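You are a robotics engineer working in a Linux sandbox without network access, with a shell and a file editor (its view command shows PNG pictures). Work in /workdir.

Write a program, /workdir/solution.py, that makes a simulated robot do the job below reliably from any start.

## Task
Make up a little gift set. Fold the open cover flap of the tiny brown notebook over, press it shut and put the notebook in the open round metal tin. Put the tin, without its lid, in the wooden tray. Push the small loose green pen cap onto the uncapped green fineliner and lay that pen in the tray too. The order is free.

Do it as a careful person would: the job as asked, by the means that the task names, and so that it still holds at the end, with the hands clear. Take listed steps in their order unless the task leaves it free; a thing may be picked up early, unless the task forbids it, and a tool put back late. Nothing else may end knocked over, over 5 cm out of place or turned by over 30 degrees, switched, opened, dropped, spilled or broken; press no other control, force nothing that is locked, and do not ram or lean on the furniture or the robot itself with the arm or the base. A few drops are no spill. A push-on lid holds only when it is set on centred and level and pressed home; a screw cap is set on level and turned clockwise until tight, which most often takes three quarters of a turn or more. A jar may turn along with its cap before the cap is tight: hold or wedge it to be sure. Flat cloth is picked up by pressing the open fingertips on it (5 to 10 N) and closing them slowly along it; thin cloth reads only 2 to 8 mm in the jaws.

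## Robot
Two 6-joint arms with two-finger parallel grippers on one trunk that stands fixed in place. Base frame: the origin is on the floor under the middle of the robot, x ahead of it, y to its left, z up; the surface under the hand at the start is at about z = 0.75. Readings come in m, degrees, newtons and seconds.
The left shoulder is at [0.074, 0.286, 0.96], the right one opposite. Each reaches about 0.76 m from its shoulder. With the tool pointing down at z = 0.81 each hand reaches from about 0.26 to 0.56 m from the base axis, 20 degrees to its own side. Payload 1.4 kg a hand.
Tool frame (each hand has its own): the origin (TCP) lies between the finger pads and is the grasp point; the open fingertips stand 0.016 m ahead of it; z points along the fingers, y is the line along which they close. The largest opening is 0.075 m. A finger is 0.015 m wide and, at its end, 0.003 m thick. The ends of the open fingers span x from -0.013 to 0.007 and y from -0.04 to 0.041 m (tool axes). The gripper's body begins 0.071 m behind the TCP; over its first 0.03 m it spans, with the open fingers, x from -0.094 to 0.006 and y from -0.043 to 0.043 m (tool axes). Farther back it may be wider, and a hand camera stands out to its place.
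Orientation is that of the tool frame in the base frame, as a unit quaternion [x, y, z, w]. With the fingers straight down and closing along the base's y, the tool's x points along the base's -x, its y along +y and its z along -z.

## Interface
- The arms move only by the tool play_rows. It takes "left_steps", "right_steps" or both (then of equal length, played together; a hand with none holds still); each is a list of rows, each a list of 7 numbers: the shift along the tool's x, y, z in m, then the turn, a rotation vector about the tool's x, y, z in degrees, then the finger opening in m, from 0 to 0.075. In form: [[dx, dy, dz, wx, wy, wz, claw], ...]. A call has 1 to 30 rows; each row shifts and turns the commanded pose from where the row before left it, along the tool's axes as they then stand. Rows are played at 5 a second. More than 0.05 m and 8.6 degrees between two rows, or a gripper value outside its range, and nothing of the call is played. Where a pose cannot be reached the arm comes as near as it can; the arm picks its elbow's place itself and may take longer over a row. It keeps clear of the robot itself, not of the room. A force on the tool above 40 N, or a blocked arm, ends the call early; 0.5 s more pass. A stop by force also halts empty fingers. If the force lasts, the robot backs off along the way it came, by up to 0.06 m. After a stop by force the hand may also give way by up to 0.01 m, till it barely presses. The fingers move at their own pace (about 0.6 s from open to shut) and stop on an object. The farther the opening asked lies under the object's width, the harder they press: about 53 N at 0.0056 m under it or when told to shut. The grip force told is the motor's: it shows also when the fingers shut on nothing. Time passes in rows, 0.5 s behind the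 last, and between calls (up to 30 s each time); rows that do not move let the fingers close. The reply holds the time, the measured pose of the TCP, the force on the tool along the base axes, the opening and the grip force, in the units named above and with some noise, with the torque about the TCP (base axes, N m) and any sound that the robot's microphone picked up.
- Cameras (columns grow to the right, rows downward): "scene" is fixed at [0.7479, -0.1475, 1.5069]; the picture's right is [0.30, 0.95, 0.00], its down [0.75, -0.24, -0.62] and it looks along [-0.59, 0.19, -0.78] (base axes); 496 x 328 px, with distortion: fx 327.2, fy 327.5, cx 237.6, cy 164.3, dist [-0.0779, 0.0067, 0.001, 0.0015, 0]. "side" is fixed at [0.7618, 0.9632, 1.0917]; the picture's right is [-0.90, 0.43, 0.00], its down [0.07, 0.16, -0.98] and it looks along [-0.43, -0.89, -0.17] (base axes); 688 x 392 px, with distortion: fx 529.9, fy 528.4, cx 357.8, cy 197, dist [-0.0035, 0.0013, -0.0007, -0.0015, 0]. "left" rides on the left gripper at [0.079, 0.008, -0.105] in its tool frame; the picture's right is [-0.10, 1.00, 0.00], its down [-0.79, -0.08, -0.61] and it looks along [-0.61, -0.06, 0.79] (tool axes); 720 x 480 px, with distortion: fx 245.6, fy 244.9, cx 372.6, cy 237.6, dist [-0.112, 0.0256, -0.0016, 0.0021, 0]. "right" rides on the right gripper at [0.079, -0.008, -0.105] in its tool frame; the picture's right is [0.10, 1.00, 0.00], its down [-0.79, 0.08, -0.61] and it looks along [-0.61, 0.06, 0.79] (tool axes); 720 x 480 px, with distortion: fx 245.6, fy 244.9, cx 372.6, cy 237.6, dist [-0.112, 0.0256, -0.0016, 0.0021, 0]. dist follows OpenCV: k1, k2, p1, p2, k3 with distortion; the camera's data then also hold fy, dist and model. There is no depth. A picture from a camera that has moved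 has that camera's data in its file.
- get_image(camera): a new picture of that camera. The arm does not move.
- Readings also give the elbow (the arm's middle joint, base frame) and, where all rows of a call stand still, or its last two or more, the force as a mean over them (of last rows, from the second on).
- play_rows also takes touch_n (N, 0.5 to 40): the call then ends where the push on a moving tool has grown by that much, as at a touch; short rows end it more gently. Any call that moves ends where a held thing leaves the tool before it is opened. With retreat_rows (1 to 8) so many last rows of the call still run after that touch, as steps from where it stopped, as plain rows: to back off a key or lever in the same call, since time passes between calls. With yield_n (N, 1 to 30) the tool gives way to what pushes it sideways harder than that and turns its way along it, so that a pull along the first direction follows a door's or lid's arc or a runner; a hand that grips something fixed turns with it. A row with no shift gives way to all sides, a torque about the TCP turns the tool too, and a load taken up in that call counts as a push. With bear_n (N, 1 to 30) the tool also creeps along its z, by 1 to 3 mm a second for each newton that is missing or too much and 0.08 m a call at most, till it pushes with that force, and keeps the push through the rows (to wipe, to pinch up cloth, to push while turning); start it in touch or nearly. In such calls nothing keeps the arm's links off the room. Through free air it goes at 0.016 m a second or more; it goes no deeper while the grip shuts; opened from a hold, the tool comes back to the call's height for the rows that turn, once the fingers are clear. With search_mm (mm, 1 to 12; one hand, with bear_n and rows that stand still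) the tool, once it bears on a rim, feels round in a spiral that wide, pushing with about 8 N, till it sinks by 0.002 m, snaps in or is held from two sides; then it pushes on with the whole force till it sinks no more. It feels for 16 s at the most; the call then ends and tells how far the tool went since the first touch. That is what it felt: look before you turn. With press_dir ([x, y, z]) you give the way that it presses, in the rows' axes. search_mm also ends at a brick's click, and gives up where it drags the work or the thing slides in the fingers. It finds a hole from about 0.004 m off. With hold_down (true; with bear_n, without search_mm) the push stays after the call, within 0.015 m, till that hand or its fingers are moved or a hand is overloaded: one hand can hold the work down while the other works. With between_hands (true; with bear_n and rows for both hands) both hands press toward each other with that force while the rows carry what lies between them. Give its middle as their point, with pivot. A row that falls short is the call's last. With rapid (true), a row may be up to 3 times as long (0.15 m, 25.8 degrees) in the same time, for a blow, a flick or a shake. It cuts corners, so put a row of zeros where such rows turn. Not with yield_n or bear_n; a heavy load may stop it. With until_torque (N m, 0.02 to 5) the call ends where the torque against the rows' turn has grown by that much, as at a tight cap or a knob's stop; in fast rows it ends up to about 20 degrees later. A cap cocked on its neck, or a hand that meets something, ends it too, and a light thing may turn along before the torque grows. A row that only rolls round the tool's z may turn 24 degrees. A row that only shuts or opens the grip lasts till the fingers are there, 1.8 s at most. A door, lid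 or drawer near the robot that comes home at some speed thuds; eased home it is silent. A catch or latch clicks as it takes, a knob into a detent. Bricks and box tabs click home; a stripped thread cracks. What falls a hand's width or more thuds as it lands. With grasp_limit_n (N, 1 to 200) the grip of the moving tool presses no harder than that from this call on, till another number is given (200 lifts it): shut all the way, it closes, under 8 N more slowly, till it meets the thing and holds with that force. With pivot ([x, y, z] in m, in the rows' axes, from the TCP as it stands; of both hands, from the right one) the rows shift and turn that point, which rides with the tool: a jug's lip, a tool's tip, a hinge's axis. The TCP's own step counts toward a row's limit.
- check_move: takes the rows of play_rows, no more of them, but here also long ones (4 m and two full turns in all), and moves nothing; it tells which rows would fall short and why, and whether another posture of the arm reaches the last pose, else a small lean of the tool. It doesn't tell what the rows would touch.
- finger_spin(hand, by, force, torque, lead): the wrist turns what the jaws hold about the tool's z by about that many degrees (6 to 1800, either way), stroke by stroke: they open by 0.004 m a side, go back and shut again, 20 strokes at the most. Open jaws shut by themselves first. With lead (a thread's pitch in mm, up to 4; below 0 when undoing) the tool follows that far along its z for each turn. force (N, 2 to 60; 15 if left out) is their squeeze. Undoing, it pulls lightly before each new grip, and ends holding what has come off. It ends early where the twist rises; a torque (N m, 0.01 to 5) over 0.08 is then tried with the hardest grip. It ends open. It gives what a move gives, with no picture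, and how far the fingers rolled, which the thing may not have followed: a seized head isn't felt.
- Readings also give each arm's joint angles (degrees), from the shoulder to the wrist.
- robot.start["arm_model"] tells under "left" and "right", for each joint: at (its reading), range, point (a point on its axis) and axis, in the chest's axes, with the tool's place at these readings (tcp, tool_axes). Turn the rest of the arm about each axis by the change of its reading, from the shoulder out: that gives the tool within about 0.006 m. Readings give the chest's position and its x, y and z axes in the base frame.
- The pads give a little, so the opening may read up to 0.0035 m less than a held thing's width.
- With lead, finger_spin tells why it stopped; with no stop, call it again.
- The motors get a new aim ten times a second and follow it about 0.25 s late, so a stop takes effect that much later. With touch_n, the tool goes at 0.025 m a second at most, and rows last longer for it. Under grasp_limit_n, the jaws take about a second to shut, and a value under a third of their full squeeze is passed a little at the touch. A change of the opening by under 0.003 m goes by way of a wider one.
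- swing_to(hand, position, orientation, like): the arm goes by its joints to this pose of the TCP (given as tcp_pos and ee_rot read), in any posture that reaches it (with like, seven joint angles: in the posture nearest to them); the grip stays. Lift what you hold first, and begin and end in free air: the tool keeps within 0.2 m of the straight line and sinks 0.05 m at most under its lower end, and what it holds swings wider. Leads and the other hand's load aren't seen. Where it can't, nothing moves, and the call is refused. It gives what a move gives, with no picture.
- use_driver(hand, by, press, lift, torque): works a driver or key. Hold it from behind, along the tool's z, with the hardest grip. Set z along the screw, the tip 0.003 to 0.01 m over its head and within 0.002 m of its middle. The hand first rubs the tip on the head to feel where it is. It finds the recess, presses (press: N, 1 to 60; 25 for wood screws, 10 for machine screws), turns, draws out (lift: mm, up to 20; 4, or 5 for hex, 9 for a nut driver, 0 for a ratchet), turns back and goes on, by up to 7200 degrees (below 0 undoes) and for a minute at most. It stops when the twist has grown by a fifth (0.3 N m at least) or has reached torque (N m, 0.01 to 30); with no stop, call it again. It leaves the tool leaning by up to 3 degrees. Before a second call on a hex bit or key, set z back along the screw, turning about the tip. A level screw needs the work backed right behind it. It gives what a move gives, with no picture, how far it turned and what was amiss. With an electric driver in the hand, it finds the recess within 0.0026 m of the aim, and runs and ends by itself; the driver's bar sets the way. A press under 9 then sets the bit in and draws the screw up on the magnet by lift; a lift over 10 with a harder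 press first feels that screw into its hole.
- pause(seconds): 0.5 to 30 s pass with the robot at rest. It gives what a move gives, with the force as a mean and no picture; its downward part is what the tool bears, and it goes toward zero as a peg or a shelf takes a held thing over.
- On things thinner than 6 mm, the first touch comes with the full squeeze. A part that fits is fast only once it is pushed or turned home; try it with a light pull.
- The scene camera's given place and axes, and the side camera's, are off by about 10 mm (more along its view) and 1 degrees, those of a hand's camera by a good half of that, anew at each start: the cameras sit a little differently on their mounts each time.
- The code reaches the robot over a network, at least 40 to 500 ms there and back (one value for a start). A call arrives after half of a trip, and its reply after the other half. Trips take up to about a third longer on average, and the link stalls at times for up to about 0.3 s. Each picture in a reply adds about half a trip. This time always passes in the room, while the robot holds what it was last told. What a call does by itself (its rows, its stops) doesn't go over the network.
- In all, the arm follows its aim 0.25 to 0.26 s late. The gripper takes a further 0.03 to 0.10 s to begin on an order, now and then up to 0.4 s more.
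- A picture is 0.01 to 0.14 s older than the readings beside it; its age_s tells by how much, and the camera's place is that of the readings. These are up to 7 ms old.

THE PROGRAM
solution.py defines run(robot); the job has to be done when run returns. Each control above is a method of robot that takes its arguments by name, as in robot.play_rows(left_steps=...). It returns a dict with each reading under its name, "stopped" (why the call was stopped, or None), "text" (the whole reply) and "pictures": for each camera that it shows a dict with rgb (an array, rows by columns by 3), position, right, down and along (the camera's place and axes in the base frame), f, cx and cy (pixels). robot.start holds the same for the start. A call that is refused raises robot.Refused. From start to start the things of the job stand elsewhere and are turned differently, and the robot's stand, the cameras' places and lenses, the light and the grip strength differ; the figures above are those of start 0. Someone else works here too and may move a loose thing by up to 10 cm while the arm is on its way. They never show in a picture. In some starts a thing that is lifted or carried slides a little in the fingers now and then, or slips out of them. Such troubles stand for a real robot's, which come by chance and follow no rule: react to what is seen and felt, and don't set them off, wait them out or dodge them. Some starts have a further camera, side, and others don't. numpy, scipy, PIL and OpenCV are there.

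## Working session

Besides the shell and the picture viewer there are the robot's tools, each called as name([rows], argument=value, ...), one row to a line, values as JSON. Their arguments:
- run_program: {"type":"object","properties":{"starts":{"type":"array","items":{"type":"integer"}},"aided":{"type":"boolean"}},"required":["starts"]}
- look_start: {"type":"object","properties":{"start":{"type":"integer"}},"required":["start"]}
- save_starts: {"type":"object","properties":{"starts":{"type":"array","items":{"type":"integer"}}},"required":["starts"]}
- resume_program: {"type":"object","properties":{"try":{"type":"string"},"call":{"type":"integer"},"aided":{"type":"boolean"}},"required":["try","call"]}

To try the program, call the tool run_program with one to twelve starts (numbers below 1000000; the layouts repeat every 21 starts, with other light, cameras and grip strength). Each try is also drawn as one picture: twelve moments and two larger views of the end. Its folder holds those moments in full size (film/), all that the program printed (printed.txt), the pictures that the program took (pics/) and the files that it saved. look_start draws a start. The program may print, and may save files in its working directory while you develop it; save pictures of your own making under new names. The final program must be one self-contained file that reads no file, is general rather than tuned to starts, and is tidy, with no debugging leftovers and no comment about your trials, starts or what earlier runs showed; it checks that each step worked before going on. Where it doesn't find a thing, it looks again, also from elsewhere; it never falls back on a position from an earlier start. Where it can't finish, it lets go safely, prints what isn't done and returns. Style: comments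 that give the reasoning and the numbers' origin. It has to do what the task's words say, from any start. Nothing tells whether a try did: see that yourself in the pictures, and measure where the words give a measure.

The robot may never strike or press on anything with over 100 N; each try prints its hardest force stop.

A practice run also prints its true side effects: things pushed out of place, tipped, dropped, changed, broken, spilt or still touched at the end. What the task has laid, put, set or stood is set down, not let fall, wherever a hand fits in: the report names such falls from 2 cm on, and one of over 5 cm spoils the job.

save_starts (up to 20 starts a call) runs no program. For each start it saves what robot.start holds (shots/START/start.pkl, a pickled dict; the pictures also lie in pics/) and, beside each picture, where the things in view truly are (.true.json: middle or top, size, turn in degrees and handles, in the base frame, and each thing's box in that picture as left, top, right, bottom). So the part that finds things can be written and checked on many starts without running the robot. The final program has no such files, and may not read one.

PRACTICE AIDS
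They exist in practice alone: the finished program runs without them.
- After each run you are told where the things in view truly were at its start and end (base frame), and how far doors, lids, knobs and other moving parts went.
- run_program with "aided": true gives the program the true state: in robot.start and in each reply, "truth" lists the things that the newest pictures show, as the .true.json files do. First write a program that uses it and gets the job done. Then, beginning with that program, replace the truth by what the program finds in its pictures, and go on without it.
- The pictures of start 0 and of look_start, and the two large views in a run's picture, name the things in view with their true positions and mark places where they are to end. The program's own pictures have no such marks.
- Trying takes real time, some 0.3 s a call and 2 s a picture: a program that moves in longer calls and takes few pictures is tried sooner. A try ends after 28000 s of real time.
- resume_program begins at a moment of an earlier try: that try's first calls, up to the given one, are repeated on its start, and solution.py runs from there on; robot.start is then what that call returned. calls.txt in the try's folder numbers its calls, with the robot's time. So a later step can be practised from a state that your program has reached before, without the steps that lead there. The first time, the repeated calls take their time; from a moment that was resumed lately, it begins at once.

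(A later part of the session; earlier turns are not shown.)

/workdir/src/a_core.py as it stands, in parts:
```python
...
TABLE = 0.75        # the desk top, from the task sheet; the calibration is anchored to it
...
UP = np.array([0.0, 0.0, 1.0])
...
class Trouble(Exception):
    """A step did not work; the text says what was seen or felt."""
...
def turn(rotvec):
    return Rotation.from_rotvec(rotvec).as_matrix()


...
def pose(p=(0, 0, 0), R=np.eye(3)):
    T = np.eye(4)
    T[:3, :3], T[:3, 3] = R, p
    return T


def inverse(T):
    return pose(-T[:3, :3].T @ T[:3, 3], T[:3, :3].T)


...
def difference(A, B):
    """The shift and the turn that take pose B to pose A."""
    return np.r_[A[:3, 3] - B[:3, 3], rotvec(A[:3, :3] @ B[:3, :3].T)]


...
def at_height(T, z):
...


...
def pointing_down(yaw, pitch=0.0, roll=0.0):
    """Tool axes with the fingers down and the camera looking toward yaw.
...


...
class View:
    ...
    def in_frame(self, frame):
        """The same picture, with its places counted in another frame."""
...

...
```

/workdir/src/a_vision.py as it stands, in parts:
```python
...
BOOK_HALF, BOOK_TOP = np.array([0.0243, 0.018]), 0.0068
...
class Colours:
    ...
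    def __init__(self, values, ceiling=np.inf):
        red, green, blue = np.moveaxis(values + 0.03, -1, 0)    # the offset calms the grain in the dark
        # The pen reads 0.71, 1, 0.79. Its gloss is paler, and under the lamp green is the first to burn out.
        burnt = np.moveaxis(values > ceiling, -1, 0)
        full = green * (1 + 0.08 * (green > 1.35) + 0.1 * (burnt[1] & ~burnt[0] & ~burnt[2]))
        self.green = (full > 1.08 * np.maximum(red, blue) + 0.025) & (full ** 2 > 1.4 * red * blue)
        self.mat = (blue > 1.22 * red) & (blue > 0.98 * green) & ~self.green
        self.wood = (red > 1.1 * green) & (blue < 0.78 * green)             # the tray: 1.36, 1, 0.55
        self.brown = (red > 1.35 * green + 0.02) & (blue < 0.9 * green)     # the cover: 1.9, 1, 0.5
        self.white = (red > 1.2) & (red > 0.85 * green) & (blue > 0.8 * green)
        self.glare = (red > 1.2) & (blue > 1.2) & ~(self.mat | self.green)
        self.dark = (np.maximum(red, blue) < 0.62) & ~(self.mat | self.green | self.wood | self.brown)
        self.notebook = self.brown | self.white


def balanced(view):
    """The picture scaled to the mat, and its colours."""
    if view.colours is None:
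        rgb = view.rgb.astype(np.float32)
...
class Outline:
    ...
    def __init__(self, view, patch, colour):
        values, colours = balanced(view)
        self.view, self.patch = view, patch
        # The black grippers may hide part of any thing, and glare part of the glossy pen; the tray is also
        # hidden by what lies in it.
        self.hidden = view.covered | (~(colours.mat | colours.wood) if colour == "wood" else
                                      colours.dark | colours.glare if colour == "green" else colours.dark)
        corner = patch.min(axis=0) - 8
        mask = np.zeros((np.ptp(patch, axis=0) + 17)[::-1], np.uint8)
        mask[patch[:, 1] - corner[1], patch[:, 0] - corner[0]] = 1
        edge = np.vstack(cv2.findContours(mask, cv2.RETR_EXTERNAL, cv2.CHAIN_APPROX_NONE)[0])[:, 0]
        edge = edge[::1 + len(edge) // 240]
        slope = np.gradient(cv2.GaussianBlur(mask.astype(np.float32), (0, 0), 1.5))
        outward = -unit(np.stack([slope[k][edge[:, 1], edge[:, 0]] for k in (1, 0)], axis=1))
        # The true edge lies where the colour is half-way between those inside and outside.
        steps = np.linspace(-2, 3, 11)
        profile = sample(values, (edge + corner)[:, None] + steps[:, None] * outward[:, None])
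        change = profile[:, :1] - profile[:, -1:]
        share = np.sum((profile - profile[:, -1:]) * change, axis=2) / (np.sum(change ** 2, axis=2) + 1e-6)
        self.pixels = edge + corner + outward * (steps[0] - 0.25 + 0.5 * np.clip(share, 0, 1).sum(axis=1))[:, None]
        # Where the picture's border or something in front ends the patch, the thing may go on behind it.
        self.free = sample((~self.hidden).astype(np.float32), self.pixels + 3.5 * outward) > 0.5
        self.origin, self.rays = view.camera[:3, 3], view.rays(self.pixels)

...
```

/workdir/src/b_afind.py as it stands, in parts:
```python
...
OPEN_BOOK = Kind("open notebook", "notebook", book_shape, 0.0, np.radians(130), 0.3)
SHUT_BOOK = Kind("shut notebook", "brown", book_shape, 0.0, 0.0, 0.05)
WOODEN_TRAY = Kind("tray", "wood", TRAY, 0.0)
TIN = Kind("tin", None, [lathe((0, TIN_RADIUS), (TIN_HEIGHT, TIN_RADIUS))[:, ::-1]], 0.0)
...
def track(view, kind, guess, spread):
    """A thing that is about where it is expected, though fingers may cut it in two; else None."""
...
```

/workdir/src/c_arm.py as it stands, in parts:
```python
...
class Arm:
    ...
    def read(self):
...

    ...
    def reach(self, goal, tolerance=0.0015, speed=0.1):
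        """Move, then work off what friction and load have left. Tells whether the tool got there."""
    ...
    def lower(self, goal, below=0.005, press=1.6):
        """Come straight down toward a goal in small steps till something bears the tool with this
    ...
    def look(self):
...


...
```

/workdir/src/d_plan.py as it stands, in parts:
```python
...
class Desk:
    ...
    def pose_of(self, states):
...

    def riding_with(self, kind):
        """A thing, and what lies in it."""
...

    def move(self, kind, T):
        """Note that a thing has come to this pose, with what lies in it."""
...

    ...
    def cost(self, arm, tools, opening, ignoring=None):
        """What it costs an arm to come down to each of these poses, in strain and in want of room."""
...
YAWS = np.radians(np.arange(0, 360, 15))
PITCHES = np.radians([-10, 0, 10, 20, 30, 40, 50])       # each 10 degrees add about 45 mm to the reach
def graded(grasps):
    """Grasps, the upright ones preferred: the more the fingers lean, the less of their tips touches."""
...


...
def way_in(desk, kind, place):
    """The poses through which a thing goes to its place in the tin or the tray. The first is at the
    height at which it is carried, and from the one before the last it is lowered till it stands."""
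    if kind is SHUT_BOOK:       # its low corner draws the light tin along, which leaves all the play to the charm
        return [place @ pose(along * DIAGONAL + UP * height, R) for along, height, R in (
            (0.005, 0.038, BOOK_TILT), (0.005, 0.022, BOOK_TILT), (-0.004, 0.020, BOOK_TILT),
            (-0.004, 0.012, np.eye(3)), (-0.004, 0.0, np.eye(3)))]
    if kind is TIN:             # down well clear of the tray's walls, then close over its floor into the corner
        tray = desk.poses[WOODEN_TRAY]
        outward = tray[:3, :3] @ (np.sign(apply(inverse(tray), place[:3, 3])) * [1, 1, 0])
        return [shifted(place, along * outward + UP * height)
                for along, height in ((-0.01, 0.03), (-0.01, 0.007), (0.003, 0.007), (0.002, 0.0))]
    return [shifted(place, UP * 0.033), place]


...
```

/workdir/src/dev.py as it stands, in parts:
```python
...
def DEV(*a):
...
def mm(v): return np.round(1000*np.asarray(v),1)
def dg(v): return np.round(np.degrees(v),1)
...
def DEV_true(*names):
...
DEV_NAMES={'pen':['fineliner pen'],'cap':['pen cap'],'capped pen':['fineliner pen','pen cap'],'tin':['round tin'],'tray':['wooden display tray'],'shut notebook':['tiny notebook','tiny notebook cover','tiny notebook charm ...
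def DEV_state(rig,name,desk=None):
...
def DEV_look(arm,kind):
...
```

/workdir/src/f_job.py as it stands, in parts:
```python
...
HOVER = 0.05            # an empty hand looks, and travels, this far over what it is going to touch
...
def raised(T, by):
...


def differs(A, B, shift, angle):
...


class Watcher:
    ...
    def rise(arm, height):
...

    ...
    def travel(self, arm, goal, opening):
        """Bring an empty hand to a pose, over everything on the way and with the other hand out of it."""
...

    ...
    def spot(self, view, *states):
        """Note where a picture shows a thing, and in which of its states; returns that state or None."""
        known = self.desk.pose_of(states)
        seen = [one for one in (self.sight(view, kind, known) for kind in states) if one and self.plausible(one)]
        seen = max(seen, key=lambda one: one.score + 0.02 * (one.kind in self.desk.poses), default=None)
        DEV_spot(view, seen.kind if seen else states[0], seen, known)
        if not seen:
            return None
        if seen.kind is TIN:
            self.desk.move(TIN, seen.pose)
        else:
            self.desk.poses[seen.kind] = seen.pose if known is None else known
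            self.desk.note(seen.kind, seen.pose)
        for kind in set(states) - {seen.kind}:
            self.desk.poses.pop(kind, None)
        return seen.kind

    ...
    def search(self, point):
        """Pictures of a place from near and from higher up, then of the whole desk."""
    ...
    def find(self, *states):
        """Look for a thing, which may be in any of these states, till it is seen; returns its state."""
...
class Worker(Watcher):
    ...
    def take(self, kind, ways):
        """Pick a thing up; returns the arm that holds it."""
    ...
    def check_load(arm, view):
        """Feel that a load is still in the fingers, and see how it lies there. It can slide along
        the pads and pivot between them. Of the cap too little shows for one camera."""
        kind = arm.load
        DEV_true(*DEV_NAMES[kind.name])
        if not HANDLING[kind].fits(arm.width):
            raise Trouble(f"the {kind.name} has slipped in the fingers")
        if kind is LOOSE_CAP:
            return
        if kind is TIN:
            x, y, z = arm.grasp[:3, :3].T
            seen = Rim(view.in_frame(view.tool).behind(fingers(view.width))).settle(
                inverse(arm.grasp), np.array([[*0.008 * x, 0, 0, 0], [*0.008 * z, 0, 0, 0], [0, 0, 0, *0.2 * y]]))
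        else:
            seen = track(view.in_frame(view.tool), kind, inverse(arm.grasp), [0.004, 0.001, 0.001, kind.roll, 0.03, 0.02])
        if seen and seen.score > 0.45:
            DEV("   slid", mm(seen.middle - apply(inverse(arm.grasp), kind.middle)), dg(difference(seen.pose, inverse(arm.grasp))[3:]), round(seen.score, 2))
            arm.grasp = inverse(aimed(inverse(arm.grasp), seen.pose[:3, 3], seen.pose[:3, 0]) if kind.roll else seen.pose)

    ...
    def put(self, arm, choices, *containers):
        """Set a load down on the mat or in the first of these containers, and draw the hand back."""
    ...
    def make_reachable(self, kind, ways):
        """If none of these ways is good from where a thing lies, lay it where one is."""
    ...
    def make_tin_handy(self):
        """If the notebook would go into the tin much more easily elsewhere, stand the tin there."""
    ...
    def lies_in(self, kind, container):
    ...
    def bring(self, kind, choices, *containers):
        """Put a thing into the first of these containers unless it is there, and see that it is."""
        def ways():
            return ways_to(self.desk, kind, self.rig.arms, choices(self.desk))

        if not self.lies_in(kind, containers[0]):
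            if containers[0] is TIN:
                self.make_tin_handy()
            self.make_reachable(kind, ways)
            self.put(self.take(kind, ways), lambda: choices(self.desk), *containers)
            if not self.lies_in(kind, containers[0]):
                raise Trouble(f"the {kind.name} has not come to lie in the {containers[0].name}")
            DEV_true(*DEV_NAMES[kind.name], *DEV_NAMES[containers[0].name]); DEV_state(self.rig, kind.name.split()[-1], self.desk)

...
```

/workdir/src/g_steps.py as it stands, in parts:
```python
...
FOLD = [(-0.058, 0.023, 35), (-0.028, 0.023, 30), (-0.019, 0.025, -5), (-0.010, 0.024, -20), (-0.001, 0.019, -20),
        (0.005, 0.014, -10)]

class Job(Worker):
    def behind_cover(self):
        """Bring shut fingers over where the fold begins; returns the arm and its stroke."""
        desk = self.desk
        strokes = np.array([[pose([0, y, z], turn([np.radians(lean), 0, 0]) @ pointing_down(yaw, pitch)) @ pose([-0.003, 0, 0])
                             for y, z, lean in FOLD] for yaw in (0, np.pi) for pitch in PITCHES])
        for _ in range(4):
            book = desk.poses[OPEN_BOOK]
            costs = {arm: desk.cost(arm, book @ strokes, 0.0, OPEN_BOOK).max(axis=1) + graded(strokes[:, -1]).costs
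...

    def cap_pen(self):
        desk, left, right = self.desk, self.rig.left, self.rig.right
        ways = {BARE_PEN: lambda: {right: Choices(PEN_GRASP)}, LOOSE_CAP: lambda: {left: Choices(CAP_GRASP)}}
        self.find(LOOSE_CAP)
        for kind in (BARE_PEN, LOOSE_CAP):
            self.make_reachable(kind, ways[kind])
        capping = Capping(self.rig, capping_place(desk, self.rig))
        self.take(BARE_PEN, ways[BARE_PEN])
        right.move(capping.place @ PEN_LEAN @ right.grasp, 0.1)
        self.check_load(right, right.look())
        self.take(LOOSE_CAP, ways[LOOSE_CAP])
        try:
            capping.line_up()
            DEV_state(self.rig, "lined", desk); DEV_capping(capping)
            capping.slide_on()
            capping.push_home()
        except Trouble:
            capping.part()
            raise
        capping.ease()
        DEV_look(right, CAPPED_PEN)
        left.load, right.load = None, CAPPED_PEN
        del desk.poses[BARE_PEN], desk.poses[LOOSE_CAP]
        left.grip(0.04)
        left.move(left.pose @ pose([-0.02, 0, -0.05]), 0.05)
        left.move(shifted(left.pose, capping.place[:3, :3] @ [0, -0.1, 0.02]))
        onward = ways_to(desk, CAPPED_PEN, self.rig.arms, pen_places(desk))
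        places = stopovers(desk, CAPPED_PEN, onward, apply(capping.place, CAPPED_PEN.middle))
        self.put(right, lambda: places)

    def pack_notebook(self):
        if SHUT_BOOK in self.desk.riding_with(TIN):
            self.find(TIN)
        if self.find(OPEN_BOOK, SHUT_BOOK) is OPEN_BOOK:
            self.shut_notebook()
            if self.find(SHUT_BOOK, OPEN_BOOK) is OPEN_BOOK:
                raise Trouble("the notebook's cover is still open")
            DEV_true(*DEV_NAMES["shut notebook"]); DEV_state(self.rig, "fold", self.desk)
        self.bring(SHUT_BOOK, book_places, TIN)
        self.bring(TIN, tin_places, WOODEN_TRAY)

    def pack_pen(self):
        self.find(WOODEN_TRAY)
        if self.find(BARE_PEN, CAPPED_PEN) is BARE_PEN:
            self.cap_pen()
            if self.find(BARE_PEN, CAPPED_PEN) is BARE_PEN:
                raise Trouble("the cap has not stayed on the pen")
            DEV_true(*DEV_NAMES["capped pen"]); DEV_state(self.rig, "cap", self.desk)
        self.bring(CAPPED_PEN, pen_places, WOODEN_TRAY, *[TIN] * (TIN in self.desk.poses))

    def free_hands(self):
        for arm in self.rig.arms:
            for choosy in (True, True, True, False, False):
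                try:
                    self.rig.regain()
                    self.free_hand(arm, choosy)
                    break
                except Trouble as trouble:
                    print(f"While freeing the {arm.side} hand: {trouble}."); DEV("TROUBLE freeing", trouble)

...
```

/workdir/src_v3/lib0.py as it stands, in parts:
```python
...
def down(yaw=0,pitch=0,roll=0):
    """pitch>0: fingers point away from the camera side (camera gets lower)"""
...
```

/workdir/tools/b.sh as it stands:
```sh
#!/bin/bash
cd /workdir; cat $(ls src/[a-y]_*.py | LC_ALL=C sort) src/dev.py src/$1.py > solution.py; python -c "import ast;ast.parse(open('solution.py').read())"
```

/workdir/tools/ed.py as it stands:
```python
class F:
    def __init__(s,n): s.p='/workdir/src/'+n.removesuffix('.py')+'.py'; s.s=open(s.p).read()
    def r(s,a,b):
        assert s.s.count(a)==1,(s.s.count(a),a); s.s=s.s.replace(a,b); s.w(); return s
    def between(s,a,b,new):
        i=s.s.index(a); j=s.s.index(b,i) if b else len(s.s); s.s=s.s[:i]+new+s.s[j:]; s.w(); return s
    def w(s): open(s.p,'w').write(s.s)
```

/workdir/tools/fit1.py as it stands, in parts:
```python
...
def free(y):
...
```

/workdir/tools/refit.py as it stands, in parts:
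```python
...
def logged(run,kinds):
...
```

View /workdir/v/a.png

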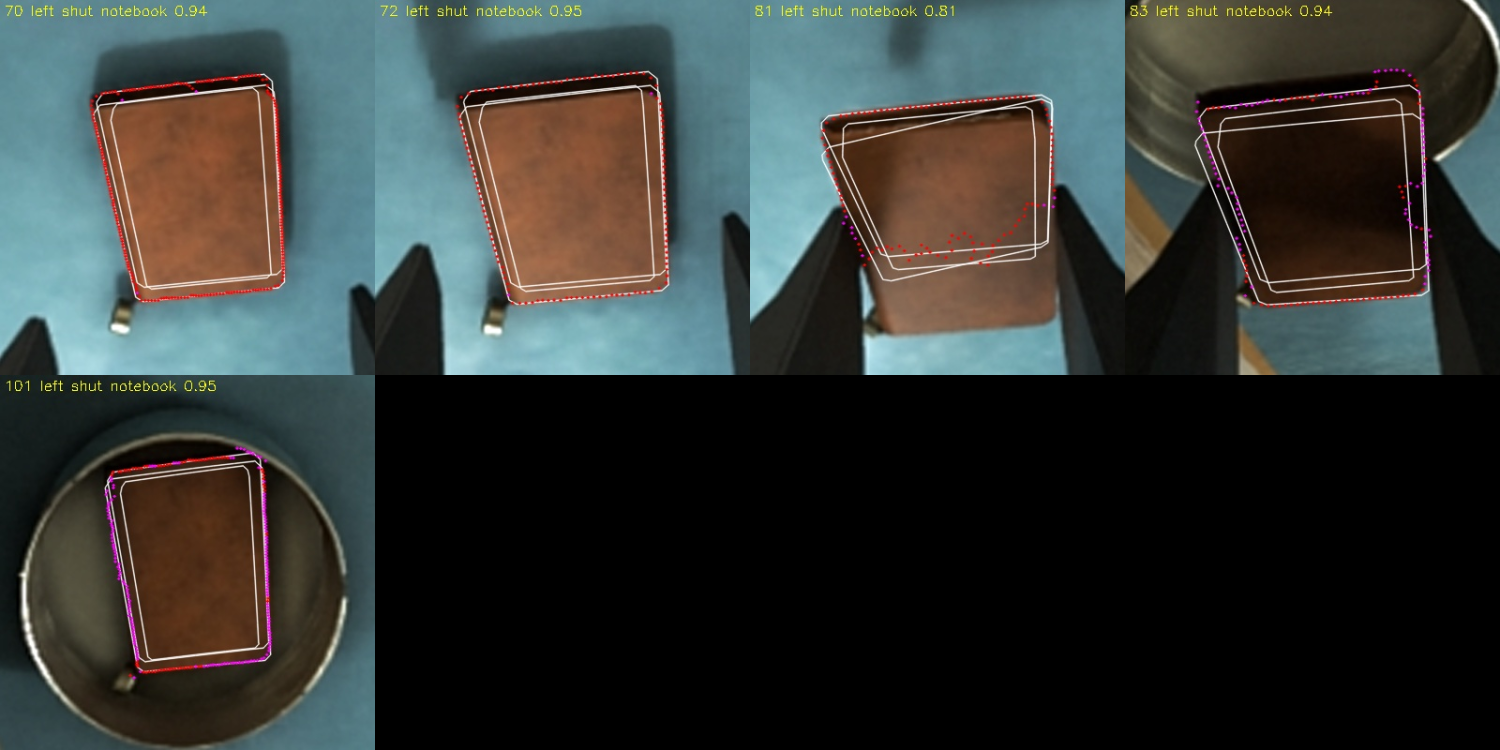

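```bash
cd /workdir && cat > /tmp/e.py <<'E'
exec(open('/workdir/tools/ed.py').read())
f=F('a_vision')
f.r('''        self.notebook = self.brown | self.white
''','''        self.notebook = self.brown | self.white
        # What may hide a part of a thing of each colour: the black grippers, the lamp's shine on it, or what lies in it.
        sheen = (red > 1.1 * green) & ~self.notebook
        self.hiding = {"green": self.dark | self.glare, "brown": self.dark | sheen, "notebook": self.dark | sheen,
                       "wood": ~(self.mat | self.wood)}
''')
f.between('''        # The black grippers may hide part of any''','''        corner = patch.min''','''        self.hidden = view.covered | colours.hiding[colour]
''')
f=F('f_job')
f.r('''            seen = track(view.in_frame(view.tool), kind, inverse(arm.grasp), [0.004, 0.001, 0.001, kind.roll, 0.03, 0.02])
''','''            # One camera is unsure of depth and tilt: believe in a change of those only if it fits clearly better.
            slid, tilted = (track(view.in_frame(view.tool), kind, inverse(arm.grasp), [0.004, 0.001, depth, kind.roll, tilt, 0.02])
                            for depth, tilt in ((0, 0), (0.001, 0.03)))
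            seen = tilted if tilted and tilted.score > 0.05 + (slid.score if slid else 0.7) else slid
''')
f.r('''        """Put a thing into the first of these containers unless it is there, and see that it is."""''','''        """Put a thing into the first of these containers, and see that it is there. Tells whether it had to be moved."""''')
f.between('''        if not self.lies_in(kind, containers[0]):
            if containers[0] is TIN''','''    def free_hand''','''        if self.lies_in(kind, containers[0]):
            return False
        if containers[0] is TIN:
            self.make_tin_handy()
        self.make_reachable(kind, ways)
        self.put(self.take(kind, ways), lambda: choices(self.desk), *containers)
        if not self.lies_in(kind, containers[0]):
            raise Trouble(f"the {kind.name} has not come to lie in the {containers[0].name}")
        DEV_true(*DEV_NAMES[kind.name], *DEV_NAMES[containers[0].name]); DEV_state(self.rig, kind.name.split()[-1], self.desk)
        return True

''')
f=F('d_plan')
f.r("(-0.004, 0.012, np.eye(3)), (-0.004, 0.0, np.eye(3)))]","(-0.003, 0.012, np.eye(3)), (-0.0025, 0.0, np.eye(3)))]")
f=F('g_steps')
f.between('class Job(Worker):','    def cap_pen','''def fingertip_strokes(way, yaws):
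    """The poses along a way of the shut fingertips, for each way to hold the hand."""
    return np.array([[pose([0, y, z], turn([np.radians(lean), 0, 0]) @ pointing_down(yaw, pitch)) @ pose([-0.003, 0, 0])
                      for y, z, lean in way] for yaw in yaws for pitch in PITCHES])


class Job(Worker):
    cover_pressed = False

    def over_cover(self, kind, strokes):
        """Bring shut fingers over where the best of these strokes begins; returns the arm and that stroke."""
        desk = self.desk
        for _ in range(4):
            book = desk.poses[kind]
            costs = {arm: desk.cost(arm, book @ strokes, 0.0, kind).max(axis=1) + graded(strokes[:, -1]).costs
                     + 0.3 * np.linalg.norm(book @ strokes[:, 0] - arm.pose, axis=(1, 2)) for arm in self.rig.arms}
            arm = min(costs, key=lambda arm: costs[arm].min())
            DEV("cover", arm.side, costs[arm].min().round(1))
            if not np.isfinite(costs[arm].min()):
                raise Trouble("no hand can get at the notebook's cover")
            stroke = strokes[costs[arm].argmin()]
            self.travel(arm, raised(book @ stroke[0], HOVER), 0.0)
            if not self.spot(arm.look(), kind):
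                self.find(kind)
            elif not differs(desk.poses[kind], book, 0.015, 12):
                return arm, desk.poses[kind] @ stroke
        raise Trouble("the notebook was not seen twice in one place")

    def stroke_cover(self, kind, strokes, force):
        """Go through a stroke, then press the cover down."""
        arm, stroke = self.over_cover(kind, strokes)
        arm.reach(stroke[0], 0.002)
        for step in stroke[1:]:
            arm.move(step, 0.03)
        short = arm.lower(at_height(stroke[-1], self.desk.poses[kind][2, 3] + BOOK_TOP), press=force)
        DEV("pressed", mm(short))
        self.rise(arm, TABLE + HOVER + 0.01)

''')
f.between('    def pack_notebook','    def pack_pen','''    def pack_notebook(self):
        if self.find(OPEN_BOOK, SHUT_BOOK) is OPEN_BOOK:
            self.stroke_cover(OPEN_BOOK, fingertip_strokes(FOLD, (0, np.pi)), 5)
            if self.find(SHUT_BOOK, OPEN_BOOK) is OPEN_BOOK:
                raise Trouble("the notebook's cover is still open")
            DEV_true(*DEV_NAMES["shut notebook"]); DEV_state(self.rig, "fold", self.desk)
        if self.bring(SHUT_BOOK, book_places, TIN):
            self.cover_pressed = False
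        self.bring(TIN, tin_places, WOODEN_TRAY)
        if not self.cover_pressed:      # rubbing down the tin's wall may have lifted the cover by a few degrees
            self.stroke_cover(SHUT_BOOK, fingertip_strokes([(0.006, 0.016, 0)], YAWS), 3)
            self.cover_pressed = True
            DEV_look(self.rig.left, SHUT_BOOK)

''')
f=F('f_job')
f.r('''        known = self.desk.pose_of(states)
        for view in self.search(''','''        if SHUT_BOOK in states and SHUT_BOOK in self.desk.riding_with(TIN):
            self.find(TIN)
        known = self.desk.pose_of(states)
        for view in self.search(''')
E
python /tmp/e.py && cat > /tmp/a.py <<'E'
exec(open('/workdir/tools/refit.py').read())
rows=[];ims=[]
for run in ['028_start0','028_start1','028_start3','028_start6','028_start7','028_start10','027_start4','027_start9']:
    for n,v,k,T,sc,ins in logged(run,['shut notebook','open notebook']):
        if sc<0.8: continue
        if T[2,3]<0.5 and run=='028_start3': T=pose([1e-3,0,-1e-3],turn(UP*np.pi)@turn([0,-np.radians(10),0]))
        s=track(v,k,T,[0.01,0.01,0.0015,k.roll,0,0.1] if T[2,3]>0.5 else [0.004,0.001,0.001,k.roll,0.03,0.02])
        cat=k.name+(' hand' if T[2,3]<0.5 else '')
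        if s:
            rows.append((cat,sc,s.score,s.in_sight,np.linalg.norm(s.pose[:3,3]-T[:3,3])*1000,s.outline.free.mean()))
            if T[2,3]<0.5 and run=='028_start3': print(s.score,dg(difference(s.pose,T)[3:]))
        else: print(run,n,cat,sc,'lost')
for cat in sorted({r[0] for r in rows}):
    A=np.array([r[1:] for r in rows if r[0]==cat]); print(cat,len(A),'mean',A.mean(0).round(2),'min',A.min(0)[:3].round(2),'maxmove',A[:,3].max().round(1))
E
python /tmp/a.py && tools/b.sh e9
```

```text
0.9268490923868871 [0.1 1.9 0.5]
0.9865692277305945 [-0.   0.1 -0.2]
open notebook 27 mean [0.92 0.95 0.9  1.19 0.77] min [0.85 0.91 0.57] maxmove 6.0
shut notebook 62 mean [0.95 0.98 0.89 2.28 0.61] min [0.8  0.61 0.4 ] maxmove 34.7
shut notebook hand 19 mean [0.92 0.97 0.88 5.54 0.49] min [0.81 0.93 0.65] maxmove 6.9
```

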